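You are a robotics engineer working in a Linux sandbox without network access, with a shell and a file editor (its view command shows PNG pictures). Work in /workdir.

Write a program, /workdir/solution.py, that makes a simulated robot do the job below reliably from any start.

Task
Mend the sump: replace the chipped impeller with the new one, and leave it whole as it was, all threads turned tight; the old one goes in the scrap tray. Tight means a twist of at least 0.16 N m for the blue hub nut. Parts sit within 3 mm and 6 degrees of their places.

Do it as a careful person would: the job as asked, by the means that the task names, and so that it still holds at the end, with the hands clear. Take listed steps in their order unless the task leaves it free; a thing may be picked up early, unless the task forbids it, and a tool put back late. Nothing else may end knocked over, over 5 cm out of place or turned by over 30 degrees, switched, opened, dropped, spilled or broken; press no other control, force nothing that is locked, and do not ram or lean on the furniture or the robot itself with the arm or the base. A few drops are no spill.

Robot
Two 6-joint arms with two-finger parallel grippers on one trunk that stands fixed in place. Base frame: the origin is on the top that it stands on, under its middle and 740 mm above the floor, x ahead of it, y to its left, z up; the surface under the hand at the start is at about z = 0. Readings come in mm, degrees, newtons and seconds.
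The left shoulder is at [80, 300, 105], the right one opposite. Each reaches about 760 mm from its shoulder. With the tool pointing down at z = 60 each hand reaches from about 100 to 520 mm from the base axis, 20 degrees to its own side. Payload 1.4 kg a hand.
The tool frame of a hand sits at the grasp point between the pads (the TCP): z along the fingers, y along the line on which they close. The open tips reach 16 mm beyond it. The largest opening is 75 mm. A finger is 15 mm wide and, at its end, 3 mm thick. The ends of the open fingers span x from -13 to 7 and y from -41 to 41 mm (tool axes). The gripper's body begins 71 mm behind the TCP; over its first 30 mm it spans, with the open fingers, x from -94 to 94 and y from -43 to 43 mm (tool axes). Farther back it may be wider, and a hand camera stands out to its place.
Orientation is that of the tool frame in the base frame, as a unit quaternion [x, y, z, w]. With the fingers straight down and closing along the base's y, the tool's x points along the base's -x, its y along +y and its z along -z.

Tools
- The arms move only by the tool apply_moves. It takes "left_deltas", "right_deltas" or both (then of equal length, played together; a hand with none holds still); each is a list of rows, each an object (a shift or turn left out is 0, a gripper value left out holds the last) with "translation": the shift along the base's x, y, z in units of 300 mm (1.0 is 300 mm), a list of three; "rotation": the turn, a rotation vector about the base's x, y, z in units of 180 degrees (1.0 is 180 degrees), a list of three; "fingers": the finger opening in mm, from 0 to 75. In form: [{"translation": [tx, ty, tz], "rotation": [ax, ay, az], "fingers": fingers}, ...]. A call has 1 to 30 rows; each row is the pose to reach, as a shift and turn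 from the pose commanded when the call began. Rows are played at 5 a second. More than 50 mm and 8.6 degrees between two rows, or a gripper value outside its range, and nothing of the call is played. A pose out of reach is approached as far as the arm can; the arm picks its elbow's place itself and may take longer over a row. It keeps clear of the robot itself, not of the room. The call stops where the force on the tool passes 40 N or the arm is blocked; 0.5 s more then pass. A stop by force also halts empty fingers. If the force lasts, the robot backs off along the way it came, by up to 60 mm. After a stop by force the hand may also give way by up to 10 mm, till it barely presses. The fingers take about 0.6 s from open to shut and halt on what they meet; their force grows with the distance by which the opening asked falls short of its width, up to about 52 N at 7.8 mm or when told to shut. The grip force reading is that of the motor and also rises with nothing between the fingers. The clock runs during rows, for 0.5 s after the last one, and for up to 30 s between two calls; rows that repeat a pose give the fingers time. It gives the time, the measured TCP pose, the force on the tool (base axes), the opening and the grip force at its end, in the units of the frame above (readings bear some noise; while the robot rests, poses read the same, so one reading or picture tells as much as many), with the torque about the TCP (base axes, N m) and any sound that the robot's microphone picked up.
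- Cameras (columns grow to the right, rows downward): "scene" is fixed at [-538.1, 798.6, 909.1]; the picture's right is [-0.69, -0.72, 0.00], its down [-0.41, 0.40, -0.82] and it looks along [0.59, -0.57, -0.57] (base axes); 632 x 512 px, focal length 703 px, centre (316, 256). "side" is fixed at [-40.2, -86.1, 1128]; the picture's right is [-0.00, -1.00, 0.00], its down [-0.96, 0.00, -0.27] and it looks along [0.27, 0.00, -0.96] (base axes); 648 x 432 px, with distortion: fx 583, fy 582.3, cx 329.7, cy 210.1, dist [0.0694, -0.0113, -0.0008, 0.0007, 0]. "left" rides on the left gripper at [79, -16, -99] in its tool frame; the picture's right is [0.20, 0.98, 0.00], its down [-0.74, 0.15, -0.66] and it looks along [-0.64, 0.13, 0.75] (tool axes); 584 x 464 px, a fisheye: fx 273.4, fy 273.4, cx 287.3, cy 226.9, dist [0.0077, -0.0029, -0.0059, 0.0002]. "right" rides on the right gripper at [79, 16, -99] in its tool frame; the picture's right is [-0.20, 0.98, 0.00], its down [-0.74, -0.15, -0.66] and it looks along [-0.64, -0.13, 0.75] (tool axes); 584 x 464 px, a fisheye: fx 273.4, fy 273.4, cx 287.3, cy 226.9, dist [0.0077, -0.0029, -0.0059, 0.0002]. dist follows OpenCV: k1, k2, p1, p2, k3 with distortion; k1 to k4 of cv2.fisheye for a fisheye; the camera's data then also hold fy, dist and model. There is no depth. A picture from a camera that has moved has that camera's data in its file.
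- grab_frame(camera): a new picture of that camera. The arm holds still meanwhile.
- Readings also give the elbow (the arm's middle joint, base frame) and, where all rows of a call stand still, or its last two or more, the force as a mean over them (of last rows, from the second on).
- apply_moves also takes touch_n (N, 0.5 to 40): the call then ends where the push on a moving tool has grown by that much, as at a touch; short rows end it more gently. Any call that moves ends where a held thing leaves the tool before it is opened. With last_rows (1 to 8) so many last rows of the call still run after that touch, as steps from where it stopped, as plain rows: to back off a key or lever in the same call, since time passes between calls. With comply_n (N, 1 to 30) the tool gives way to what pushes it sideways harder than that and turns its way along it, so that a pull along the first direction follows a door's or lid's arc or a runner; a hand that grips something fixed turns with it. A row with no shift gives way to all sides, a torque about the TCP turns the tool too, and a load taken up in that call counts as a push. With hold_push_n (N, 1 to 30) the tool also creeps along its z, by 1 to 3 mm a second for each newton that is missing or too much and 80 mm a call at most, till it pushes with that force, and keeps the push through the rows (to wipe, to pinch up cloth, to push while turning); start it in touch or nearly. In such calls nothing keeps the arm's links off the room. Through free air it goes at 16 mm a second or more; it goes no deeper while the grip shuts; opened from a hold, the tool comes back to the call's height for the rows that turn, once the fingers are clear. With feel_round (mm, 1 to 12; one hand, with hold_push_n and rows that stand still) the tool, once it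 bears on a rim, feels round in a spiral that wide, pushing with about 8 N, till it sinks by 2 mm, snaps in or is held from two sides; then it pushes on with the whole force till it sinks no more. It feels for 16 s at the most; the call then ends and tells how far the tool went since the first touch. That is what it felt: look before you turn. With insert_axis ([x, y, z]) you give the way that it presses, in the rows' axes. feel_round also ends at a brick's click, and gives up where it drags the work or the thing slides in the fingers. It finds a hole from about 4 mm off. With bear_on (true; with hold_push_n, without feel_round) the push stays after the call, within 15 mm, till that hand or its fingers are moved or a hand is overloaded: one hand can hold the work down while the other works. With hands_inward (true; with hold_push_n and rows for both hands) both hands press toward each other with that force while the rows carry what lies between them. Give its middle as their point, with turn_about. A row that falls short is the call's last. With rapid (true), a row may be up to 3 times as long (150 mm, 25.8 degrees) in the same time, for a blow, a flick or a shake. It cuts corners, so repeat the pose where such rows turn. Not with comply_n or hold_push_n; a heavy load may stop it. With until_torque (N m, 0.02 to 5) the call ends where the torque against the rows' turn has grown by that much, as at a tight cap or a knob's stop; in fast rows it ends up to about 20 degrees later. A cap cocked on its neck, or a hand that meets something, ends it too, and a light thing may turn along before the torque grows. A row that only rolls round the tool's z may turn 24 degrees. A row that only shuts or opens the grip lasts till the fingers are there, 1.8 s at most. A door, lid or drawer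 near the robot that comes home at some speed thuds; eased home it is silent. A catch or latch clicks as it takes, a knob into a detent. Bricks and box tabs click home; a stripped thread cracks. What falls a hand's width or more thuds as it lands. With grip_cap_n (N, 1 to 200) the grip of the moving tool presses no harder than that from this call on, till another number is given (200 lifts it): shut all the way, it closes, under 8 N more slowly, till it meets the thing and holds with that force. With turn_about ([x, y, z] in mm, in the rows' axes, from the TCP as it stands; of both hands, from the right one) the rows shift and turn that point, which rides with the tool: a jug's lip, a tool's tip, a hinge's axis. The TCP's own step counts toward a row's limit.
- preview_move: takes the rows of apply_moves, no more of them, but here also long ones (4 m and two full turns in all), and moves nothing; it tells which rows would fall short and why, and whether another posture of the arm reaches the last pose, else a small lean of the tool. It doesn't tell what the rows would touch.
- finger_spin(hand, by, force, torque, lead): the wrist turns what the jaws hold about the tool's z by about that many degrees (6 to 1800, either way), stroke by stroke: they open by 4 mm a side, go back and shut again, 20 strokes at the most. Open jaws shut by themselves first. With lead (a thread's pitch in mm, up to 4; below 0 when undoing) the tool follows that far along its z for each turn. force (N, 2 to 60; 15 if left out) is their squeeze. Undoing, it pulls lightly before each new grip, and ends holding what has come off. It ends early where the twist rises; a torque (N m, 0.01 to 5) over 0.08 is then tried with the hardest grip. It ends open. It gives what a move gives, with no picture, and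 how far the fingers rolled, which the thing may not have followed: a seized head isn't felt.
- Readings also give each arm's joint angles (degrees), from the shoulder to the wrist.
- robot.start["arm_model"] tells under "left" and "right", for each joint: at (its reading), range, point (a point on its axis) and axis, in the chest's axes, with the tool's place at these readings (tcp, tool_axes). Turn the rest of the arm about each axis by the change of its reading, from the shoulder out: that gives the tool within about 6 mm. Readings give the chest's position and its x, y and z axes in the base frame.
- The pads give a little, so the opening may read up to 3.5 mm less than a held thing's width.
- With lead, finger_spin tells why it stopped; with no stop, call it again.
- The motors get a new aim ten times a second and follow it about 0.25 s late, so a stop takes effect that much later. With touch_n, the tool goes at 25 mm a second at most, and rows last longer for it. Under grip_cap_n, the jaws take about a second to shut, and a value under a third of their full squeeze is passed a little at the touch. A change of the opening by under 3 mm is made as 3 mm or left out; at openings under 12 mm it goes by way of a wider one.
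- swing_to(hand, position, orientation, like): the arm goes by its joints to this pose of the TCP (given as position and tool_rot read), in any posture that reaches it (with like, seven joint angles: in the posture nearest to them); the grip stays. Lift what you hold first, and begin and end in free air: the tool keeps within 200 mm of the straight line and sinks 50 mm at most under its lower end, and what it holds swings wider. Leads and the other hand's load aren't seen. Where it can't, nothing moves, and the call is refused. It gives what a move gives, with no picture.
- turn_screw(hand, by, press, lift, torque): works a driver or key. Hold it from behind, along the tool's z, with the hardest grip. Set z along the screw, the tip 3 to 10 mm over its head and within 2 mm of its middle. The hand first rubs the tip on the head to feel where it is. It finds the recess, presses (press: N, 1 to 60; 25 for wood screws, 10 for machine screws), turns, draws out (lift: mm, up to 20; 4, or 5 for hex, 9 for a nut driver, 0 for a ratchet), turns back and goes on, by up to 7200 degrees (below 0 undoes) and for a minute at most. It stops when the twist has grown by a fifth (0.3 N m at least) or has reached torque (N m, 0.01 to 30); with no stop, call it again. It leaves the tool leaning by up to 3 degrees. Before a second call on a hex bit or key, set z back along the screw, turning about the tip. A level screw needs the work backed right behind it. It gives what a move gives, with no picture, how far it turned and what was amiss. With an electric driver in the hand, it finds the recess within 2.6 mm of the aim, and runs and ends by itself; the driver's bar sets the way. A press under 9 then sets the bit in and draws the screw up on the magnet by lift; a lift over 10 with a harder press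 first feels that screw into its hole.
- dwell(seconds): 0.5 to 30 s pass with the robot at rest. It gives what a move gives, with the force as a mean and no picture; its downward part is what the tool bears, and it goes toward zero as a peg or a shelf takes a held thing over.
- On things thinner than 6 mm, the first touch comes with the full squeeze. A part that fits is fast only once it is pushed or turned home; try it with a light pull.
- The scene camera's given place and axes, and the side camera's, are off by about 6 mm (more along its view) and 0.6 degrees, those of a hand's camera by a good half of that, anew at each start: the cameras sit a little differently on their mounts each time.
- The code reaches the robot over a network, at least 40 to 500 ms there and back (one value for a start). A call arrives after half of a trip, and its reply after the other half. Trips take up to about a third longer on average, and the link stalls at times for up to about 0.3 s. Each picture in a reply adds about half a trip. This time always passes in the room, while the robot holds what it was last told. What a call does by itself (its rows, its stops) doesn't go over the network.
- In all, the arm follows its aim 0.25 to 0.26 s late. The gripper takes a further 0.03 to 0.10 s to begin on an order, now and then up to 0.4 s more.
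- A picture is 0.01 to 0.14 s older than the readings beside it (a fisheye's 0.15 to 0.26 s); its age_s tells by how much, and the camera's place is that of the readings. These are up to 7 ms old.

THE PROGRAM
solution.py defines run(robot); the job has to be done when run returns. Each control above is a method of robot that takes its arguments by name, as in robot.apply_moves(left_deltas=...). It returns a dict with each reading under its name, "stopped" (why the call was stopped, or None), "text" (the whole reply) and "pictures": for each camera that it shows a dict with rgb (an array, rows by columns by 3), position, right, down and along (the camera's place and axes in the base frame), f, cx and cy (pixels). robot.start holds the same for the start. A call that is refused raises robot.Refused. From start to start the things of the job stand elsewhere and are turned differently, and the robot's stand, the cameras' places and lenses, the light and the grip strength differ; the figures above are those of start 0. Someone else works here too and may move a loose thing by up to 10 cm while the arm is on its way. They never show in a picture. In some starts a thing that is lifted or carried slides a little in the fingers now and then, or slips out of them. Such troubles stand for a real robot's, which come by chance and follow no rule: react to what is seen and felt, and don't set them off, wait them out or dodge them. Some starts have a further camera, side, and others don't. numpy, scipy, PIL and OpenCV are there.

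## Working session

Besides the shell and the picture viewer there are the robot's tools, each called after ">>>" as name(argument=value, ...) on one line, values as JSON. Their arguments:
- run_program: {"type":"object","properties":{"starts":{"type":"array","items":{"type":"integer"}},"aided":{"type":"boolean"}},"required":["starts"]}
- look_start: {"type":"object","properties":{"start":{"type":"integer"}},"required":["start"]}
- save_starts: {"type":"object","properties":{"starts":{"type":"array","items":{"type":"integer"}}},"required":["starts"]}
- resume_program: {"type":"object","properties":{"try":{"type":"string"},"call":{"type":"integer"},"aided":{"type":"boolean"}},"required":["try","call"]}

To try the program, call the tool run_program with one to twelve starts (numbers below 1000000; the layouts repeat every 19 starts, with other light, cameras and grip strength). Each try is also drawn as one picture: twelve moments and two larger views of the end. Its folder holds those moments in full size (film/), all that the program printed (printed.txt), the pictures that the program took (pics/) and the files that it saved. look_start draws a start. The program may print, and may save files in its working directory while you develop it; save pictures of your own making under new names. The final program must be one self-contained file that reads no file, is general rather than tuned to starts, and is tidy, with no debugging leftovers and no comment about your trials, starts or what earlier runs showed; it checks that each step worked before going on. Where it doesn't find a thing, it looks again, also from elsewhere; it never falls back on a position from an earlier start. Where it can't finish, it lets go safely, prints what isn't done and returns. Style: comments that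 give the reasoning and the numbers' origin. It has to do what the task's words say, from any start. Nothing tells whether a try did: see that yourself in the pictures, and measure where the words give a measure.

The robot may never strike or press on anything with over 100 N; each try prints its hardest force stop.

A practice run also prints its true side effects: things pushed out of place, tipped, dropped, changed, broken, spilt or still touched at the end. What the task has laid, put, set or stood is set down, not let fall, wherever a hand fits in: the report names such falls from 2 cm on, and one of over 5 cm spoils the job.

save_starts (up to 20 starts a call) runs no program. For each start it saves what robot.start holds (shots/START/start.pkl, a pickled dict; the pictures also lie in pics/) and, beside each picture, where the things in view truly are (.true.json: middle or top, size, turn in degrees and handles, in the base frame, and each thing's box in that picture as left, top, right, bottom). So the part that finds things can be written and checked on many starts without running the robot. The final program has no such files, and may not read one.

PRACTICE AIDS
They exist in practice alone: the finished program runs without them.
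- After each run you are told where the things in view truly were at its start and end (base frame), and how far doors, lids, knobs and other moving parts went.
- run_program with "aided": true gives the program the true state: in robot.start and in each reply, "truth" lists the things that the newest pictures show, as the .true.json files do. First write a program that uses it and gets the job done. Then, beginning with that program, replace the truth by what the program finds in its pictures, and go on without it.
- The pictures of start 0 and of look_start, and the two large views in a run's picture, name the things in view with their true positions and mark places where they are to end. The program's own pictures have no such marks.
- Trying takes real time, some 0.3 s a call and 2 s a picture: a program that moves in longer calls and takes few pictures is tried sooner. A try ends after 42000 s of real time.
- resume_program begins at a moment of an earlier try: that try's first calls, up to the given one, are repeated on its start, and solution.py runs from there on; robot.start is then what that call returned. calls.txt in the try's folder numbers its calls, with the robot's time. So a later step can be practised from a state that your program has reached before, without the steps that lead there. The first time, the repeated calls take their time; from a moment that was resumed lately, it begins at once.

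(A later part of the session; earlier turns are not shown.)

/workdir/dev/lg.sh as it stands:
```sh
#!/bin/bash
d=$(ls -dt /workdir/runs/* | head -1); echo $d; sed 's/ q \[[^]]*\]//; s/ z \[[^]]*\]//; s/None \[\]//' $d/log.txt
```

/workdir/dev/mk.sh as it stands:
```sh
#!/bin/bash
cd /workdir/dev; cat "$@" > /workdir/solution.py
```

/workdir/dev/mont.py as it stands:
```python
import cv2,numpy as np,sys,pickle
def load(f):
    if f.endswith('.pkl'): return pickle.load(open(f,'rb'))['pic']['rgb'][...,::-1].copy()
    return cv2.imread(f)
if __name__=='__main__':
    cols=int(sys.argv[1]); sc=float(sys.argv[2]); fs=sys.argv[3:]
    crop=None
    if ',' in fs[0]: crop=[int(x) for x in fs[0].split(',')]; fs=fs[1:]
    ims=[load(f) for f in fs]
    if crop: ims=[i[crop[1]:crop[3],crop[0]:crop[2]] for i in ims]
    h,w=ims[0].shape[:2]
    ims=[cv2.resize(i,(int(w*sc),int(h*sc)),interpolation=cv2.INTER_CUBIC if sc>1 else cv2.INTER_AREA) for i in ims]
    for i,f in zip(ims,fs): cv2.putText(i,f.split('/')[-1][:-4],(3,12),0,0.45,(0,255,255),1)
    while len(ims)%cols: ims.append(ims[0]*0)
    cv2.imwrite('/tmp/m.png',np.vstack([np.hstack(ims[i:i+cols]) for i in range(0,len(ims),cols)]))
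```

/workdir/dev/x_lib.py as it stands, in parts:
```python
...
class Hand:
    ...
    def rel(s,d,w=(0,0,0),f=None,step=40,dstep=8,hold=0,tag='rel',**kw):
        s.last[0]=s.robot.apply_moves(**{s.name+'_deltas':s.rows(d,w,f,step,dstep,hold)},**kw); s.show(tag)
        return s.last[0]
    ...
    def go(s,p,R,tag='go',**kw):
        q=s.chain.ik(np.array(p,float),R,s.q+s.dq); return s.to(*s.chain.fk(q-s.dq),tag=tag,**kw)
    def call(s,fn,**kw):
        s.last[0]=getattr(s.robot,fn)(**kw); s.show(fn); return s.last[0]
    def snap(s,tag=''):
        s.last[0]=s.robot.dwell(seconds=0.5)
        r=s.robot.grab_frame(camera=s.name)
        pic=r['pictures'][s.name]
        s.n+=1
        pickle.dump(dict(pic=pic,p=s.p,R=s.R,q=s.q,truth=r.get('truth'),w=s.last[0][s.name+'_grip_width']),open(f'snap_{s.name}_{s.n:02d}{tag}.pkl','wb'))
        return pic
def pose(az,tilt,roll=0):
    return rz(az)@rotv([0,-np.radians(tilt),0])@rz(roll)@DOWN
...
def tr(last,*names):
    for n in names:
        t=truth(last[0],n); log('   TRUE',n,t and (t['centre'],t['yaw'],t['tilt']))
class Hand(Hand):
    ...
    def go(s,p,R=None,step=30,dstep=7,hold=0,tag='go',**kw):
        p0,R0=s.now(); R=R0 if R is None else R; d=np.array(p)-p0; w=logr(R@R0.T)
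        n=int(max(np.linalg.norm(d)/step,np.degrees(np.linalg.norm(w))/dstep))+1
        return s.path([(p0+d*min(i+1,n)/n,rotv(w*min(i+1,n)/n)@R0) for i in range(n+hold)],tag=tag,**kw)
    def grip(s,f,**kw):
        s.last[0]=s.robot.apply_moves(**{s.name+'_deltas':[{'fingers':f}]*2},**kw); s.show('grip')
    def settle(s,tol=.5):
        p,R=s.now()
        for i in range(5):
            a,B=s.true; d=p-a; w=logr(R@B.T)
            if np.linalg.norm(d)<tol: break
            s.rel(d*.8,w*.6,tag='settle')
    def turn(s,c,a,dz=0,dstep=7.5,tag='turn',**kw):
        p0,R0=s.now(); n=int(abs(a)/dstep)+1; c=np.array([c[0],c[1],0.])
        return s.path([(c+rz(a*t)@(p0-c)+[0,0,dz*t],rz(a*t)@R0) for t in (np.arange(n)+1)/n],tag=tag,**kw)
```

```bash
cd /workdir; dev/lg.sh | grep -v ^settle | cut -c1-200; d=$(ls -dt runs/* | head -1); tail -1 $d/calls.txt
```

```text
/workdir/runs/017_start0
rel t 502.2 P [282.6  12.1 110.3] yaw -36.4 F [-2.9, 3.6, -2.2] T [-0.06, -0.04, 0.02] w 27.7 0.0 
go t 504.4 P [284.3  12.9 135.2] yaw -36.9 F [0.1, 0.3, -1.6] T [-0.02, 0.02, 0.04] w 27.7 0.2 
go t 506.0 P [250.6 150.4 148.6] yaw -25.1 F [4.2, -3.5, 2.4] T [0.02, -0.07, 0.04] w 59.7 0.1 
go t 507.7 P [222.1 248.   90.3] yaw -56.8 F [3.0, -3.5, 1.6] T [0.0, 0.07, 0.03] w 59.7 0.1 
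go t 510.2 P [222.6 248.2  25.7] yaw -56.8 F [1.0, -0.9, 2.0] T [-0.02, 0.06, 0.0] w 59.7 0.1 
grip t 517.7 P [221.1 249.6  24.4] yaw -57.0 F [-0.5, 1.4, 0.1] T [0.02, 0.01, -0.04] w 37.1 24.3 
   TRUE filter screen ([222.0, 251.0, 11.0], -90.0, 0)
go t 519.5 P [221.2 250.9 154.9] yaw -57.2 F [-2.9, 1.1, -4.9] T [-0.02, -0.08, -0.01] w 37.1 24.9 
   TRUE filter screen ([221.0, 252.0, 142.0], -90.0, 0)
go t 523.0 P [282.3  59.9 159.3] yaw -57.2 F [-2.1, 3.3, -2.2] T [-0.03, 0.04, -0.03] w 37.1 24.6 
   TRUE filter screen ([283.0, 62.0, 148.0], -90.0, 0)
go t 526.1 P [283.7  58.7 144.2] yaw -57.1 F [3.4, -2.1, 1.6] T [0.01, 0.08, 0.01] w 37.1 24.5 
   TRUE filter screen ([283.0, 62.0, 132.0], -90.0, 1)
go t 527.0 P [283.2  59.8 137.6] yaw -57.1 F [3.5, -3.7, 4.9] T [-0.03, 0.05, -0.01] w 37.1 25.1 
   TRUE filter screen ([282.0, 62.0, 126.0], -90.0, 1)
go t 527.9 P [282.7  59.8 137.2] yaw -57.1 F [-1.9, 3.3, 0.8] T [-0.14, 0.06, -0.03] w 37.1 24.9 
   TRUE filter screen ([282.0, 63.0, 126.0], -90.0, 2)
go t 528.8 P [282.2  59.8 136.8] yaw -57.1 F [2.7, -3.1, 8.8] T [-0.03, 0.09, 0.02] w 37.1 24.6 
   TRUE filter screen ([282.0, 63.0, 125.0], -90.0, 2)
go t 529.6 P [282.6  59.  126.4] yaw -57.1 F [-1.7, 0.6, 3.9] T [0.12, 0.08, -0.02] w 37.4 24.3 
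   TRUE filter screen ([283.0, 61.0, 115.0], -92.0, 10)
go t 530.5 P [282.1  58.5 125.4] yaw -57.1 F [4.0, -4.6, 13.7] T [0.18, 0.21, -0.02] w 37.1 24.4 
   TRUE filter screen ([283.0, 61.0, 115.0], -92.0, 9)
go t 531.4 P [282.5  59.4 125. ] yaw -57.0 F [2.8, -3.2, 15.9] T [0.19, 0.26, 0.0] w 37.1 24.8 
   TRUE filter screen ([283.0, 61.0, 115.0], -92.0, 9)
go t 532.2 P [282.7  58.2  95. ] yaw -57.0 F [0.6, -0.5, 1.0] T [-0.01, 0.03, -0.02] w 37.1 24.2 
   TRUE filter screen ([283.0, 61.0, 84.0], -92.0, 0)
grip t 534.7 P [282.4  58.6  94.6] yaw -57.0 F [-0.2, -0.1, 0.5] T [-0.01, 0.04, 0.02] w 55.0 0.0 
go t 535.8 P [281.   60.2 150.1] yaw -57.1 F [-4.5, 6.1, -3.8] T [-0.05, 0.01, -0.04] w 55.0 0.1 
   TRUE filter screen ([283.0, 61.0, 83.0], -92.0, 0)
go t 539.1 P [420.1 197.  113.2] yaw -89.8 F [-0.5, -0.1, -0.3] T [0.0, 0.06, 0.05] w 62.0 0.1 
go t 541.9 P [422.6 194.5  22.4] yaw -89.9 F [2.6, -0.2, 1.2] T [0.02, 0.08, 0.05] w 62.0 0.0 
grip t 546.1 P [422.7 196.4  16.1] yaw -89.9 F [-0.3, 0.6, 0.9] T [0.01, 0.0, 0.01] w 41.3 22.5 
   TRUE spare spray arm ([426.0, 196.0, 10.0], -89.0, 0)
go t 547.4 P [421.4 197.6  91. ] yaw -89.9 F [2.7, -1.4, -1.7] T [0.0, -0.04, 0.05] w 41.3 22.8 
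go t 550.0 P [381.5 197.2 143.5] yaw -90.0 F [6.7, -2.0, 2.8] T [0.02, 0.0, -0.03] w 41.3 22.3 
go t 553.2 P [284.9  61.7 145.5] yaw -90.0 F [-3.5, 4.8, -3.5] T [-0.05, -0.02, -0.06] w 41.3 22.2 
   TRUE spare spray arm ([285.0, 63.0, 142.0], -88.0, 0)
go t 558.6 P [282.9  60.  140.7] yaw -89.9 F [2.6, -3.2, 1.6] T [0.02, -0.01, -0.01] w 41.3 23.0 
   TRUE spare spray arm ([284.0, 63.0, 133.0], -88.0, 1)
go t 559.6 P [282.3  60.8 134.6] yaw -89.9 F [1.8, -1.9, 0.8] T [0.01, 0.03, 0.03] w 41.3 22.3 
   TRUE spare spray arm ([284.0, 63.0, 127.0], -88.0, 1)
go t 560.5 P [282.4  60.7 132.4] yaw -89.9 F [2.3, -3.4, 2.7] T [0.01, 0.04, -0.01] w 41.3 22.8 
   TRUE spare spray arm ([284.0, 63.0, 125.0], -88.0, 0)
go t 561.3 P [282.   60.3 132.5] yaw -90.0 F [3.6, -4.6, 7.5] T [-0.01, 0.12, 0.0] w 41.3 22.0 
   TRUE spare spray arm ([284.0, 64.0, 125.0], -88.0, 0)
go t 562.2 P [282.8  61.1 132.5] yaw -89.8 F [4.5, -5.6, 7.7] T [0.0, 0.09, 0.01] w 41.3 22.7 
   TRUE spare spray arm ([284.0, 64.0, 125.0], -88.0, 1)
go t 563.0 P [281.6  60.7 131.7] yaw -90.0 F [1.0, -2.3, 10.5] T [-0.03, 0.16, -0.01] w 41.3 22.9 
   TRUE spare spray arm ([284.0, 64.0, 125.0], -88.0, 2)
go t 563.8 P [282.3  60.8 131.7] yaw -89.9 F [0.9, -1.5, 12.1] T [-0.04, 0.2, 0.01] w 41.3 22.5 
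   TRUE spare spray arm ([284.0, 64.0, 125.0], -88.0, 2)
go t 564.7 P [281.4  61.9 125.4] yaw -89.8 F [0.0, -1.4, 4.8] T [-0.06, -0.09, -0.02] w 41.7 25.0 
   TRUE spare spray arm ([283.0, 64.0, 120.0], -90.0, 19)
grip t 567.6 P [281.   61.  124.4] yaw -89.9 F [1.8, -0.2, 0.2] T [0.01, 0.01, -0.02] w 60.5 0.0 
go t 568.7 P [282.4  62.1 161.3] yaw -89.8 F [-4.0, 3.8, -3.1] T [-0.03, 0.0, 0.02] w 60.5 0.1 
   TRUE spare spray arm ([283.0, 63.0, 118.0], -90.0, 19)
go t 573.3 P [333.  276.3 113.5] yaw -5.4 F [0.1, -0.4, 0.8] T [0.03, 0.02, -0.04] w 55.4 0.1 
go t 575.9 P [333.  278.3  23.7] yaw -5.0 F [1.4, -0.7, 2.3] T [0.05, 0.04, 0.0] w 55.4 0.0 
grip t 581.8 P [333.9 276.7  19.6] yaw -4.6 F [-0.6, -0.5, 0.1] T [0.01, 0.0, -0.01] w 32.8 24.1 
   TRUE blue hub nut ([334.0, 273.0, 10.0], 3.0, 0)
go t 583.4 P [334.1 276.8 157.3] yaw -4.7 F [-6.8, 1.0, -3.8] T [-0.04, -0.03, 0.0] w 32.8 23.6 
go t 587.0 P [284.2  60.4 155. ] yaw 13.2 F [-2.0, 2.3, -1.7] T [-0.02, -0.02, -0.04] w 32.8 24.0 
   TRUE blue hub nut ([281.0, 58.0, 146.0], 21.0, 0)
426 589.0 s grab_frame
```

```bash
cd /workdir
grep -n grab runs/017_start0/calls.txt | tail -18 | tr '\n' ';'; python3 dev/mont.py 3 0.8 50,0,550,400 runs/017_start0/snap_left_{02,04,05,06,07,08,10,12,13,14,15,18}.pkl
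```

```text
339:339 503.5 s grab_frame;344:344 508.9 s grab_frame;352:352 515.6 s grab_frame;356:356 520.8 s grab_frame;360:360 525.2 s grab_frame;370:370 533.4 s grab_frame;374:374 537.0 s grab_frame;377:377 540.4 s grab_frame;381:381 544.0 s grab_frame;385:385 548.6 s grab_frame;388:388 551.3 s grab_frame;395:395 557.8 s grab_frame;405:405 565.9 s grab_frame;409:409 570.0 s grab_frame;412:412 574.5 s grab_frame;418:418 579.7 s grab_frame;422:422 584.7 s grab_frame;426:426 589.0 s grab_frame;
```

View /tmp/m.png

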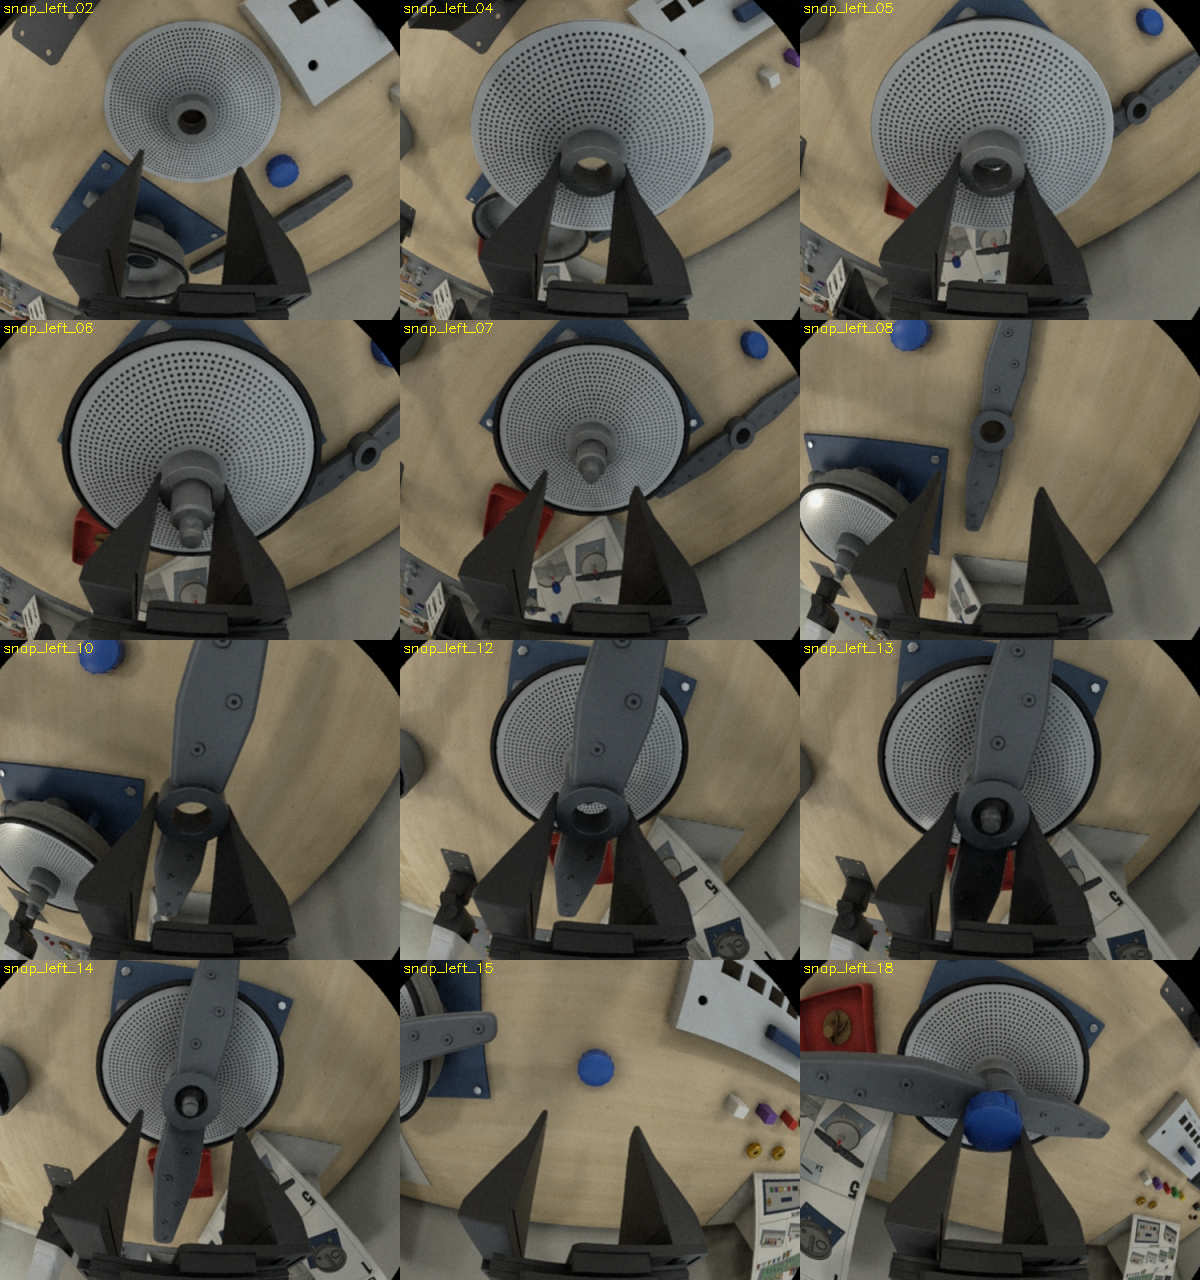

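```bash
cd /workdir/dev; cat > e16.py <<'EOF'
def run(robot):
    last=[robot.start]; L=Hand(robot,'left',last); Rr=Hand(robot,'right',last)
    L.grip(0,grip_cap_n=200); tr(last,'spare spray arm')
    L.go([283,60,135]); tr(last,'spare spray arm')
    L.call('apply_moves',left_deltas=[{}]*10,hold_push_n=8,feel_round=4); tr(last,'spare spray arm'); L.cmd=None
    L.snap(); L.grip(60); L.go([283,60,160]); L.snap(); tr(last,'spare spray arm')
    L.go([334,277,110],pose(-5,0,0),f=55); L.go([334,277,20]); L.settle(1)
    L.grip(0,grip_cap_n=40); tr(last,'blue hub nut')
    L.go([334,277,160]); L.go([284,61,156],pose(-47,0,60)); L.settle(.6); L.snap(); tr(last,'blue hub nut')
    for z in(152,148,144,140,136):
        L.go([284,61,z]); tr(last,'blue hub nut')
    L.snap()
EOF
./mk.sh kin.py x_st0.py x_lib.py e16.py
```

```text
(no output)
```

>>> resume_program(try="017_start0", call=394, aided=true)

```text
start 0: the program ran to its end; ended at 604 s after 29 calls; force stops 0; side effects: hub nut is still touched; picture: runs/018_start0/film.png
truly, at the start (base frame, mm): new impeller middle [83.0, 150.0, 11.0], turned 133.0 degrees; filter screen middle [283.0, 60.0, 83.0], turned -90.0 degrees; spare spray arm middle [283.0, 60.0, 104.0], turned -90.0 degrees; blue hub nut middle [283.0, 60.0, 125.0], turned -90.0 degrees; scrap tray top [314.0, -146.0, 4.0], turned 109.0 degrees; sump leaflet middle [506.0, -240.0, 133.0], turned -89.0 degrees; white key cap middle [348.0, 450.0, 14.0], turned -95.0 degrees; scrap tray middle [314.0, -146.0, 13.0], turned -71.0 degrees; purple key cap middle [348.0, 510.0, 14.0], turned -85.0 degrees; panel fascia middle [233.0, 475.0, 21.0], turned -92.0 degrees; thumb nut middle [418.0, 540.0, 8.0], turned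 -90.0 degrees; red key cap middle [348.0, 570.0, 14.0], turned -100.0 degrees; thumb nut middle [418.0, 610.0, 8.0], turned -90.0 degrees; green key cap middle [348.0, 630.0, 14.0], turned -80.0 degrees; grey bonnet middle [173.0, -600.0, 30.0], turned -90.0 degrees
truly, at the end (base frame, mm): new impeller middle [283.0, 14.0, 58.0], turned 134.0 degrees; debris cup middle [283.0, 106.0, 57.0], turned -90.0 degrees; filter screen middle [283.0, 60.0, 83.0], turned -92.0 degrees; spare spray arm middle [283.0, 60.0, 104.0], turned -92.0 degrees; blue hub nut middle [283.0, 60.0, 136.0], turned 21.0 degrees; chipped impeller middle [315.0, -143.0, 15.0], turned -30.0 degrees; scrap tray top [314.0, -146.0, 4.0], turned 109.0 degrees; scrap tray middle [314.0, -146.0, 13.0], turned -71.0 degrees; sump leaflet middle [506.0, -240.0, 133.0], turned -89.0 degrees; grey bonnet middle [173.0, -600.0, 30.0], turned -90.0 degrees; white key cap middle [348.0, 450.0, 14.0], turned -95.0 degrees; steel plunger middle [83.0, -618.0, 25.0], turned -90.0 degrees; panel fascia middle [233.0, 475.0, 21.0], turned -92.0 degrees; plunger block middle [83.0, -640.0, 8.0], turned -90.0 degrees; grey bonnet middle [173.0, -685.0, 30.0], turned -90.0 degrees
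```

```bash
cd /workdir; dev/lg.sh | grep -v ^settle | cut -c1-300; d=$(ls -dt runs/* | head -1); tail -9 $d/calls.txt
```

```text
/workdir/runs/018_start0
grip t 558.7 P [283.   59.9 149.3] yaw -89.9 F [1.4, -2.4, -0.6] T [0.02, -0.02, 0.03] w 41.0 50.3 
   TRUE spare spray arm ([284.0, 63.0, 141.0], -88.0, 0)
go t 559.6 P [282.1  60.1 135.2] yaw -90.0 F [2.2, -2.6, 1.9] T [0.03, 0.02, -0.01] w 41.0 49.9 
   TRUE spare spray arm ([284.0, 63.0, 127.0], -88.0, 0)
apply_moves t 577.3 P [283.   61.3 131.1] yaw -89.6 F [-2.7, 2.7, 8.6] T [-0.05, 0.22, -0.06] w 41.0 50.2 None ['the left tool went since the first touch: [0.4, 0.2, 0.0]']
   TRUE spare spray arm ([284.0, 64.0, 125.0], -88.0, 1)
grip t 580.3 P [283.   61.4 132. ] yaw -89.7 F [-0.7, 0.5, -0.6] T [0.01, 0.0, 0.03] w 60.1 0.1 
go t 581.1 P [289.2  54.5 136.4] yaw -89.6 F [-5.3, 6.0, -3.9] T [0.0, -0.1, 0.05] w 60.1 0.0 
   TRUE spare spray arm ([283.0, 60.0, 104.0], -91.0, 0)
go t 585.7 P [338.5 266.9  89.5] yaw -5.7 F [-1.2, 0.7, 0.7] T [-0.07, 0.01, -0.03] w 55.0 0.1 
go t 587.0 P [341.  269.2  13.8] yaw -5.3 F [5.0, -1.6, 12.3] T [0.32, 0.17, 0.0] w 55.0 0.1 
grip t 592.8 P [332.6 280.4  18.3] yaw -5.1 F [4.0, -0.9, -0.2] T [0.02, 0.06, 0.02] w 32.8 35.7 
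   TRUE blue hub nut ([334.0, 277.0, 10.0], 3.0, 0)
go t 594.5 P [333.9 279.1 155.3] yaw -5.4 F [-3.9, 0.8, -3.1] T [-0.06, -0.05, -0.04] w 32.8 36.3 
go t 596.7 P [282.8  63.5 154.6] yaw 12.7 F [-2.5, 2.6, -1.4] T [-0.01, -0.05, -0.04] w 32.8 35.9 
   TRUE blue hub nut ([284.0, 60.0, 147.0], 21.0, 0)
go t 599.8 P [284.5  60.8 153.5] yaw 12.7 F [4.8, -2.6, 2.7] T [0.07, 0.06, -0.04] w 32.8 35.8 
   TRUE blue hub nut ([284.0, 60.0, 145.0], 21.0, 0)
go t 600.6 P [284.2  61.8 148.5] yaw 12.8 F [1.5, -0.9, 1.1] T [0.04, 0.01, 0.05] w 32.8 35.8 
   TRUE blue hub nut ([283.0, 60.0, 140.0], 21.0, 1)
go t 601.5 P [283.7  61.1 144.2] yaw 12.7 F [1.4, -0.3, 0.8] T [-0.34, -0.2, 0.04] w 32.8 35.9 
   TRUE blue hub nut ([283.0, 60.0, 136.0], 21.0, 0)
go t 602.3 P [283.7  61.2 144.5] yaw 12.7 F [4.6, -2.3, 5.0] T [0.27, 0.25, -0.11] w 32.8 36.0 
   TRUE blue hub nut ([283.0, 60.0, 136.0], 21.0, 0)
go t 603.1 P [283.7  61.1 143.8] yaw 12.7 F [3.0, -1.6, 6.2] T [0.26, 0.16, -0.05] w 32.8 36.3 
   TRUE blue hub nut ([283.0, 60.0, 136.0], 21.0, 0)
415 598.6 s dwell
416 598.8 s grab_frame
417 599.8 s apply_moves
418 600.6 s apply_moves
419 601.5 s apply_moves
420 602.3 s apply_moves
421 603.1 s apply_moves
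422 604.3 s dwell
423 604.4 s grab_frame
```

```bash
cd /workdir/dev
cat > e17.py <<'EOF'
def run(robot):
    last=[robot.start]; L=Hand(robot,'left',last); Rr=Hand(robot,'right',last)
    L.rel([0,0,5]); L.cmd=None
    c=np.array([284,61.]); z=142
    for i in range(17):
        if i:
            L.grip(45); L.turn(c,120,dz=0); L.grip(0,grip_cap_n=20)
        L.turn(c,-120,dz=-.58); tr(last,'blue hub nut')
    L.grip(45); L.turn(c,120,dz=0); L.grip(0,grip_cap_n=20)
EOF
./mk.sh kin.py x_st0.py x_lib.py e17.py
```

```text
(no output)
```

>>> resume_program(try="018_start0", call=422, aided=true)

```text
start 0: the program ran to its end; ended at 800 s after 69 calls; force stops 0; side effects: sump arm is still touched; hub nut is still touched; picture: runs/019_start0/film.png
truly, at the start (base frame, mm): new impeller middle [83.0, 150.0, 11.0], turned 133.0 degrees; filter screen middle [283.0, 60.0, 83.0], turned -90.0 degrees; spare spray arm middle [283.0, 60.0, 104.0], turned -90.0 degrees; blue hub nut middle [283.0, 60.0, 125.0], turned -90.0 degrees; scrap tray top [314.0, -146.0, 4.0], turned 109.0 degrees; sump leaflet middle [506.0, -240.0, 133.0], turned -89.0 degrees; white key cap middle [348.0, 450.0, 14.0], turned -95.0 degrees; scrap tray middle [314.0, -146.0, 13.0], turned -71.0 degrees; purple key cap middle [348.0, 510.0, 14.0], turned -85.0 degrees; panel fascia middle [233.0, 475.0, 21.0], turned -92.0 degrees; thumb nut middle [418.0, 540.0, 8.0], turned -90.0 degrees; red key cap middle [348.0, 570.0, 14.0], turned -100.0 degrees; thumb nut middle [418.0, 610.0, 8.0], turned -90.0 degrees; green key cap middle [348.0, 630.0, 14.0], turned -80.0 degrees; grey bonnet middle [173.0, -600.0, 30.0], turned -90.0 degrees
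truly, at the end (base frame, mm): filter screen middle [283.0, 60.0, 83.0], turned -92.0 degrees; spare spray arm middle [283.0, 61.0, 104.0], turned -123.0 degrees; blue hub nut middle [283.0, 60.0, 126.0], turned 156.0 degrees; chipped impeller middle [315.0, -143.0, 15.0], turned -30.0 degrees; scrap tray top [314.0, -146.0, 4.0], turned 109.0 degrees; scrap tray middle [314.0, -146.0, 13.0], turned -71.0 degrees; sump leaflet middle [506.0, -240.0, 133.0], turned -89.0 degrees; grey bonnet middle [173.0, -600.0, 30.0], turned -90.0 degrees; white key cap middle [348.0, 450.0, 14.0], turned -95.0 degrees; steel plunger middle [83.0, -618.0, 25.0], turned -90.0 degrees; panel fascia middle [233.0, 475.0, 21.0], turned -92.0 degrees; plunger block middle [83.0, -640.0, 8.0], turned -90.0 degrees; grey bonnet middle [173.0, -685.0, 30.0], turned -90.0 degrees
```

```bash
cd /workdir; dev/lg.sh | grep -B1 TRUE | grep -v '^--' | cut -c1-160; d=$(ls -dt runs/* | head -1); tail -2 $d/calls.txt
```

```text
turn t 609.2 P [281.9  58.7 143.8] yaw -106.6 F [-4.6, 3.1, 0.5] T [0.0, -0.06, 0.07] w 32.8 35.6 
   TRUE blue hub nut ([283.0, 60.0, 135.0], -98.0, 0)
turn t 620.6 P [282.3  60.1 139.8] yaw -106.5 F [2.1, -5.9, 4.7] T [-0.02, -0.13, 0.08] w 32.8 17.9 
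   TRUE blue hub nut ([283.0, 60.0, 134.0], 144.0, 0)
turn t 631.6 P [282.   58.7 138. ] yaw -106.3 F [0.2, -4.6, 1.2] T [0.05, -0.21, 0.1] w 32.8 18.3 
   TRUE blue hub nut ([283.0, 60.0, 134.0], 26.0, 0)
turn t 642.7 P [282.4  60.2 137.9] yaw -106.1 F [2.1, -6.6, 2.4] T [0.15, -0.19, 0.04] w 32.8 18.0 
   TRUE blue hub nut ([283.0, 60.0, 133.0], -92.0, 0)
turn t 654.1 P [281.6  58.8 137.3] yaw -106.4 F [1.6, -5.1, 4.6] T [-0.02, -0.18, 0.1] w 32.8 17.9 
   TRUE blue hub nut ([283.0, 60.0, 133.0], 149.0, 0)
turn t 665.4 P [282.1  60.1 136.2] yaw -106.4 F [1.1, -3.9, 3.0] T [-0.03, -0.14, 0.09] w 32.8 18.0 
   TRUE blue hub nut ([283.0, 60.0, 132.0], 30.0, 0)
turn t 676.3 P [281.5  59.1 136. ] yaw -106.5 F [3.3, -5.3, 3.6] T [0.06, 0.11, 0.08] w 32.8 17.8 
   TRUE blue hub nut ([283.0, 60.0, 131.0], -90.0, 0)
turn t 687.7 P [282.6  60.  135.5] yaw -106.3 F [1.8, -6.4, 2.4] T [0.05, -0.17, 0.14] w 32.8 16.7 
   TRUE blue hub nut ([283.0, 60.0, 131.0], 151.0, 0)
turn t 699.7 P [282.3  60.  134.6] yaw -106.5 F [-3.5, 2.2, 1.2] T [0.01, -0.08, 0.08] w 32.8 17.1 
   TRUE blue hub nut ([283.0, 60.0, 130.0], 31.0, 0)
turn t 710.7 P [282.1  59.6 135.1] yaw -106.3 F [-0.5, -1.4, 1.9] T [-0.15, -0.39, 0.12] w 32.8 17.9 
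   TRUE blue hub nut ([283.0, 60.0, 130.0], -89.0, 0)
turn t 721.7 P [282.2  59.5 134.5] yaw -106.4 F [0.7, -3.0, 2.7] T [-0.03, -0.06, 0.14] w 32.8 15.7 
   TRUE blue hub nut ([283.0, 60.0, 129.0], 152.0, 0)
turn t 732.6 P [282.2  60.  132.5] yaw -106.2 F [1.3, -4.1, 2.5] T [-0.02, -0.24, 0.11] w 32.8 17.9 
   TRUE blue hub nut ([283.0, 60.0, 129.0], 33.0, 0)
turn t 743.5 P [282.2  59.5 133.2] yaw -106.3 F [1.1, -3.4, 3.0] T [0.07, 0.0, 0.07] w 32.8 18.1 
   TRUE blue hub nut ([283.0, 60.0, 128.0], -86.0, 0)
turn t 755.0 P [282.2  59.9 131. ] yaw -106.2 F [4.0, -7.3, 3.0] T [0.26, 0.14, 0.07] w 33.1 16.7 
   TRUE blue hub nut ([283.0, 60.0, 127.0], 154.0, 0)
turn t 766.6 P [282.2  59.7 131.2] yaw -106.5 F [0.3, -3.6, 3.5] T [-0.03, -0.25, 0.1] w 33.1 18.3 
   TRUE blue hub nut ([283.0, 60.0, 127.0], 35.0, 0)
turn t 777.6 P [282.   59.7 130.5] yaw -106.2 F [-0.7, -2.5, 1.7] T [-0.06, -0.36, 0.07] w 33.1 18.2 
   TRUE blue hub nut ([283.0, 60.0, 126.0], -84.0, 0)
turn t 788.5 P [281.9  59.5 130.6] yaw -106.4 F [1.3, -3.7, 2.5] T [-0.05, -0.16, 0.11] w 33.1 18.2 
   TRUE blue hub nut ([283.0, 60.0, 126.0], 157.0, 0)
490 793.8 s apply_moves
491 799.7 s apply_moves
```

```bash
cd /workdir/dev
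cat > e18.py <<'EOF'
def run(robot):
    last=[robot.start]; L=Hand(robot,'left',last); Rr=Hand(robot,'right',last)
    c=np.array([284,61.])
    L.grip(45); L.rel([0,0,5]); L.cmd=None; L.grip(0,grip_cap_n=20)
    L.turn(c,-120,dz=-.58); tr(last,'blue hub nut')
    for cap in (10,20,35,200):
        L.grip(45); L.turn(c,120,dz=0); L.grip(0,grip_cap_n=cap)
        for i in range(12):
            L.turn(c,-10,dstep=4); tr(last,'blue hub nut')
EOF
./mk.sh kin.py x_st0.py x_lib.py e18.py
```

```text
(no output)
```

>>> resume_program(try="019_start0", call=491, aided=true)

```text
start 0: the program ran to its end; ended at 902 s after 64 calls; force stops 0; side effects: hub nut is still touched; picture: runs/020_start0/film.png
truly, at the start (base frame, mm): new impeller middle [83.0, 150.0, 11.0], turned 133.0 degrees; filter screen middle [283.0, 60.0, 83.0], turned -90.0 degrees; spare spray arm middle [283.0, 60.0, 104.0], turned -90.0 degrees; blue hub nut middle [283.0, 60.0, 125.0], turned -90.0 degrees; scrap tray top [314.0, -146.0, 4.0], turned 109.0 degrees; sump leaflet middle [506.0, -240.0, 133.0], turned -89.0 degrees; white key cap middle [348.0, 450.0, 14.0], turned -95.0 degrees; scrap tray middle [314.0, -146.0, 13.0], turned -71.0 degrees; purple key cap middle [348.0, 510.0, 14.0], turned -85.0 degrees; panel fascia middle [233.0, 475.0, 21.0], turned -92.0 degrees; thumb nut middle [418.0, 540.0, 8.0], turned -90.0 degrees; red key cap middle [348.0, 570.0, 14.0], turned -100.0 degrees; thumb nut middle [418.0, 610.0, 8.0], turned -90.0 degrees; green key cap middle [348.0, 630.0, 14.0], turned -80.0 degrees; grey bonnet middle [173.0, -600.0, 30.0], turned -90.0 degrees
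truly, at the end (base frame, mm): filter screen middle [283.0, 60.0, 83.0], turned -92.0 degrees; spare spray arm middle [283.0, 61.0, 104.0], turned -122.0 degrees; blue hub nut middle [283.0, 60.0, 125.0], turned 31.0 degrees; chipped impeller middle [315.0, -143.0, 15.0], turned -30.0 degrees; scrap tray top [314.0, -146.0, 4.0], turned 109.0 degrees; scrap tray middle [314.0, -146.0, 13.0], turned -71.0 degrees; sump leaflet middle [506.0, -240.0, 133.0], turned -89.0 degrees; grey bonnet middle [173.0, -600.0, 30.0], turned -90.0 degrees; steel plunger middle [83.0, -618.0, 25.0], turned -90.0 degrees; white key cap middle [348.0, 450.0, 14.0], turned -95.0 degrees; plunger block middle [83.0, -640.0, 8.0], turned -90.0 degrees; grey bonnet middle [173.0, -685.0, 30.0], turned -90.0 degrees
```

```bash
cd /workdir; dev/lg.sh | grep -B1 TRUE | grep -v '^--' | paste - - | sed 's/TRUE blue hub nut//; s/turn t//' | cut -c1-190; d=$(ls -dt runs/* | head -1); tail -2 $d/calls.txt
```

```text
 807.6 P [281.9  59.4 134.1] yaw -105.6 F [1.6, -2.5, 2.1] T [0.0, -0.15, 0.21] w 33.1 18.2 	    ([283.0, 60.0, 125.0], 38.0, 0)
 816.3 P [284.8  61.4 133.2] yaw 4.1 F [-3.9, 2.0, 0.5] T [0.13, 0.0, 0.16] w 33.5 7.4 	    ([283.0, 60.0, 125.0], 38.0, 0)
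 818.0 P [285.9  60.3 133.6] yaw -6.1 F [2.1, -2.2, -0.1] T [0.05, -0.03, 0.11] w 32.8 10.0 	    ([283.0, 60.0, 125.0], 38.0, 0)
 819.3 P [286.5  59.1 133.5] yaw -15.3 F [2.8, -2.6, 1.0] T [0.12, -0.05, 0.25] w 32.8 10.2 	    ([283.0, 60.0, 125.0], 33.0, 0)
 820.5 P [287.4  57.6 133.3] yaw -25.9 F [3.2, -2.4, 0.5] T [0.08, -0.02, 0.11] w 32.8 9.7 	    ([283.0, 60.0, 125.0], 31.0, 0)
 822.3 P [289.5  55.5 133.6] yaw -36.4 F [-0.7, 0.8, -0.9] T [0.01, -0.09, 0.09] w 31.6 7.9 	    ([283.0, 60.0, 125.0], 31.0, 0)
 824.1 P [289.7  52.1 133.8] yaw -46.4 F [-0.1, -1.0, 1.0] T [-0.05, -0.02, 0.02] w 29.2 7.3 	    ([283.0, 60.0, 125.0], 32.0, 0)
 827.5 P [294.8  41.6 131.5] yaw -57.1 F [-0.6, 0.2, -0.4] T [-0.07, 0.08, 0.03] w 0.0 2.9 stopped in row 3 (left hand): the held thing left the tool; the commanded pose is now the measured 
 828.5 P [294.2  40.4 131.4] yaw -57.3 F [-0.3, -0.7, 0.6] T [-0.02, 0.01, 0.02] w 0.0 3.2 stopped in row 1 (left hand): the held thing left the tool; the commanded pose is now the measured 
 829.7 P [292.3  38.8 131.1] yaw -67.1 F [2.2, -2.5, 0.7] T [0.0, -0.08, 0.08] w 0.0 3.0 	    ([283.0, 60.0, 125.0], 32.0, 0)
 831.0 P [289.2  38.1 130.7] yaw -77.0 F [-4.4, 2.1, -3.1] T [0.01, -0.09, 0.04] w 0.0 3.4 	    ([283.0, 60.0, 125.0], 32.0, 0)
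 832.2 P [285.2  36.5 131.3] yaw -87.2 F [4.0, -4.2, 1.9] T [0.03, -0.02, 0.07] w 0.0 3.5 	    ([283.0, 60.0, 125.0], 32.0, 0)
 833.5 P [283.3  36.  132.5] yaw -97.2 F [5.4, -6.5, 3.5] T [0.0, 0.07, 0.02] w 0.0 2.9 	    ([283.0, 60.0, 125.0], 32.0, 0)
 843.0 P [307.2  66.  131.5] yaw 13.0 F [-4.9, 5.1, -3.4] T [-0.02, 0.01, 0.06] w 0.0 20.5 	    ([283.0, 60.0, 125.0], 31.0, 0)
 844.3 P [306.6  61.3 132.8] yaw 3.4 F [-0.2, 0.7, -0.4] T [0.04, -0.01, 0.03] w 0.0 20.9 	    ([283.0, 60.0, 125.0], 31.0, 0)
 845.5 P [306.9  58.1 132.5] yaw -7.0 F [-1.9, 2.2, -2.1] T [0.02, -0.06, 0.08] w 0.0 20.6 	    ([283.0, 60.0, 125.0], 31.0, 0)
 846.8 P [306.4  53.2 132.7] yaw -17.0 F [-3.3, 2.3, -2.1] T [0.0, -0.04, 0.04] w 0.0 20.4 	    ([283.0, 60.0, 125.0], 31.0, 0)
 848.0 P [303.8  50.3 132.7] yaw -26.8 F [-1.9, 1.9, -1.3] T [0.02, -0.04, 0.06] w 0.0 20.5 	    ([283.0, 60.0, 125.0], 31.0, 0)
 849.3 P [301.1  47.5 132.6] yaw -36.7 F [-1.1, 2.0, -0.9] T [-0.03, -0.01, 0.04] w 0.0 21.0 	    ([283.0, 60.0, 125.0], 31.0, 0)
 850.5 P [299.1  44.7 132.7] yaw -46.7 F [-1.4, 2.0, -1.3] T [0.03, -0.01, 0.05] w 0.0 20.9 	    ([283.0, 60.0, 125.0], 31.0, 0)
 851.8 P [296.   41.5 131.7] yaw -57.1 F [2.0, -1.6, 0.9] T [0.0, -0.01, 0.08] w 0.0 20.5 	    ([283.0, 60.0, 125.0], 31.0, 0)
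 853.0 P [292.9  39.4 131.7] yaw -67.1 F [1.1, 0.9, -0.9] T [-0.01, -0.03, 0.03] w 0.0 20.7 	    ([283.0, 60.0, 125.0], 31.0, 0)
 854.2 P [289.8  37.6 131.4] yaw -77.0 F [1.5, -2.3, 1.9] T [-0.05, -0.03, 0.06] w 0.0 20.2 	    ([283.0, 60.0, 125.0], 31.0, 0)
 855.5 P [285.5  36.1 131.8] yaw -87.3 F [0.2, -1.1, 0.5] T [-0.01, -0.09, 0.06] w 0.0 20.1 	    ([283.0, 60.0, 125.0], 31.0, 0)
 856.7 P [283.1  35.8 131.9] yaw -97.2 F [0.9, -2.6, 1.0] T [0.04, -0.07, 0.04] w 0.0 20.6 	    ([283.0, 60.0, 125.0], 31.0, 0)
 865.9 P [306.9  65.9 132.4] yaw 12.9 F [-1.9, 2.1, -1.7] T [0.01, -0.04, 0.04] w 0.0 23.7 	    ([283.0, 60.0, 125.0], 31.0, 0)
 867.1 P [307.5  61.3 133.3] yaw 3.0 F [-1.9, 1.6, -0.8] T [0.0, -0.02, 0.07] w 0.0 23.7 	    ([283.0, 60.0, 125.0], 31.0, 0)
 868.4 P [306.4  57.5 132.8] yaw -6.8 F [-1.9, 1.9, -1.9] T [0.0, 0.0, 0.02] w 0.0 23.3 	    ([283.0, 60.0, 125.0], 31.0, 0)
 869.6 P [306.1  53.1 133.6] yaw -17.0 F [-2.8, 3.3, -2.4] T [-0.01, -0.04, 0.06] w 0.0 23.9 	    ([283.0, 60.0, 125.0], 31.0, 0)
 870.9 P [303.5  51.1 132.9] yaw -26.9 F [1.9, -2.4, 0.5] T [0.08, -0.01, 0.06] w 0.0 23.1 	    ([283.0, 60.0, 125.0], 31.0, 0)
 872.1 P [301.7  46.6 133.5] yaw -37.0 F [-2.3, 2.7, -1.2] T [0.0, -0.04, 0.03] w 0.0 24.2 	    ([283.0, 60.0, 125.0], 31.0, 0)
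 873.4 P [298.6  43.8 132.9] yaw -46.8 F [-2.3, 4.1, -1.5] T [0.03, -0.02, 0.03] w 0.0 24.1 	    ([283.0, 60.0, 125.0], 31.0, 0)
 874.6 P [295.6  41.4 132.3] yaw -56.7 F [1.8, -1.5, 1.5] T [0.01, 0.03, 0.06] w 0.0 23.6 	    ([283.0, 60.0, 125.0], 31.0, 0)
 875.9 P [292.9  39.2 130.8] yaw -67.3 F [3.1, -2.6, 1.7] T [0.02, -0.01, 0.01] w 0.0 23.6 	    ([283.0, 60.0, 125.0], 31.0, 0)
 877.3 P [289.9  38.2 132.4] yaw -77.0 F [5.8, -5.8, 3.9] T [0.08, -0.03, -0.01] w 0.0 23.7 	    ([283.0, 60.0, 125.0], 31.0, 0)
 878.6 P [286.   36.5 131.9] yaw -87.3 F [4.5, -4.1, 2.3] T [0.06, -0.01, 0.05] w 0.0 23.2 	    ([283.0, 60.0, 125.0], 31.0, 0)
 879.8 P [283.9  36.  132.1] yaw -97.0 F [2.4, -2.5, 1.7] T [0.1, -0.05, 0.06] w 0.0 23.6 	    ([283.0, 60.0, 125.0], 31.0, 0)
 888.0 P [307.2  66.7 133. ] yaw 13.2 F [-4.0, 3.4, -3.5] T [0.02, -0.02, 0.06] w 0.0 40.4 	    ([283.0, 60.0, 125.0], 31.0, 0)
 889.2 P [306.8  61.9 133.5] yaw 2.9 F [-2.3, 1.7, -1.0] T [0.01, -0.03, 0.03] w 0.0 39.9 	    ([283.0, 60.0, 125.0], 31.0, 0)
 890.5 P [306.7  58.7 133.2] yaw -7.1 F [-1.8, 1.9, -2.9] T [0.04, 0.01, 0.03] w 0.0 40.0 	    ([283.0, 60.0, 125.0], 31.0, 0)
 891.7 P [305.6  54.9 132.9] yaw -17.0 F [-2.2, 2.2, -1.1] T [0.02, -0.01, 0.05] w 0.0 40.2 	    ([283.0, 60.0, 125.0], 31.0, 0)
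 893.0 P [302.8  51.1 133.4] yaw -27.0 F [-2.4, 2.2, -1.7] T [0.04, -0.03, 0.02] w 0.0 39.6 	    ([283.0, 60.0, 125.0], 31.0, 0)
 894.4 P [301.6  48.2 132.9] yaw -37.0 F [-4.2, 3.2, -3.6] T [-0.01, -0.08, 0.05] w 0.0 40.1 	    ([283.0, 60.0, 125.0], 31.0, 0)
 895.8 P [299.5  45.3 133.9] yaw -47.0 F [-0.4, -0.3, -0.7] T [0.09, 0.0, 0.05] w 0.0 40.2 	    ([283.0, 60.0, 125.0], 31.0, 0)
 897.1 P [296.3  41.6 133.8] yaw -57.1 F [0.9, -1.1, 0.8] T [0.01, 0.0, 0.02] w 0.0 40.6 	    ([283.0, 60.0, 125.0], 31.0, 0)
 898.5 P [292.2  39.4 132.5] yaw -67.1 F [-4.2, 4.9, -2.9] T [-0.06, 0.01, 0.01] w 0.0 39.7 	    ([283.0, 60.0, 125.0], 31.0, 0)
 899.7 P [289.7  37.6 132. ] yaw -76.9 F [1.5, -2.6, 0.9] T [-0.02, -0.03, 0.0] w 0.0 40.0 	    ([283.0, 60.0, 125.0], 31.0, 0)
 901.0 P [287.3  36.5 132.3] yaw -87.2 F [2.4, -2.7, 2.3] T [0.04, -0.04, 0.07] w 0.0 39.9 	    ([283.0, 60.0, 125.0], 31.0, 0)
 902.2 P [283.8  35.9 132.4] yaw -97.2 F [1.7, -1.9, 0.6] T [-0.03, -0.08, 0.03] w 0.0 40.4 	    ([283.0, 60.0, 125.0], 31.0, 0)
554 901.0 s apply_moves
555 902.2 s apply_moves
```

```bash
cd /workdir/dev
cat > e19.py <<'EOF'
def run(robot):
    last=[robot.start]; L=Hand(robot,'left',last); Rr=Hand(robot,'right',last)
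    c=np.array([283.,60.])
    L.grip(45); L.turn(c,120,dz=1); L.grip(0,grip_cap_n=200)
    for i in range(20):
        L.turn(c,-4,dstep=4); tr(last,'blue hub nut')
        if L.last[0]['left_grip_width']<30: break
    L.grip(45); L.rel([0,0,30])
EOF
./mk.sh kin.py x_st0.py x_lib.py e19.py; grep -n "^49[0-9]" ../runs/020_start0/calls.txt
```

```text
490:490 793.8 s apply_moves
491:491 799.7 s apply_moves
492:492 800.9 s apply_moves
493:493 801.9 s apply_moves
494:494 803.5 s apply_moves
495:495 807.6 s apply_moves
496:496 808.8 s apply_moves
497:497 812.9 s apply_moves
498:498 814.7 s apply_moves
499:499 816.3 s apply_moves
```

>>> resume_program(try="020_start0", call=495, aided=true)

```text
start 0: the program ran to its end; ended at 835 s after 21 calls; force stops 0; side effects: none; picture: runs/021_start0/film.png
truly, at the start (base frame, mm): new impeller middle [83.0, 150.0, 11.0], turned 133.0 degrees; filter screen middle [283.0, 60.0, 83.0], turned -90.0 degrees; spare spray arm middle [283.0, 60.0, 104.0], turned -90.0 degrees; blue hub nut middle [283.0, 60.0, 125.0], turned -90.0 degrees; scrap tray top [314.0, -146.0, 4.0], turned 109.0 degrees; sump leaflet middle [506.0, -240.0, 133.0], turned -89.0 degrees; white key cap middle [348.0, 450.0, 14.0], turned -95.0 degrees; scrap tray middle [314.0, -146.0, 13.0], turned -71.0 degrees; purple key cap middle [348.0, 510.0, 14.0], turned -85.0 degrees; panel fascia middle [233.0, 475.0, 21.0], turned -92.0 degrees; thumb nut middle [418.0, 540.0, 8.0], turned -90.0 degrees; red key cap middle [348.0, 570.0, 14.0], turned -100.0 degrees; thumb nut middle [418.0, 610.0, 8.0], turned -90.0 degrees; green key cap middle [348.0, 630.0, 14.0], turned -80.0 degrees; grey bonnet middle [173.0, -600.0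, 30.0], turned -90.0 degrees
truly, at the end (base frame, mm): filter screen middle [283.0, 60.0, 83.0], turned -92.0 degrees; spare spray arm middle [283.0, 61.0, 104.0], turned -122.0 degrees; blue hub nut middle [283.0, 60.0, 125.0], turned 20.0 degrees; chipped impeller middle [315.0, -143.0, 15.0], turned -30.0 degrees; scrap tray top [314.0, -146.0, 4.0], turned 109.0 degrees; scrap tray middle [314.0, -146.0, 13.0], turned -71.0 degrees; sump leaflet middle [506.0, -240.0, 133.0], turned -89.0 degrees; grey bonnet middle [173.0, -600.0, 30.0], turned -90.0 degrees; steel plunger middle [83.0, -618.0, 25.0], turned -90.0 degrees; white key cap middle [348.0, 450.0, 14.0], turned -95.0 degrees; plunger block middle [83.0, -640.0, 8.0], turned -90.0 degrees; grey bonnet middle [173.0, -685.0, 30.0], turned -90.0 degrees
```

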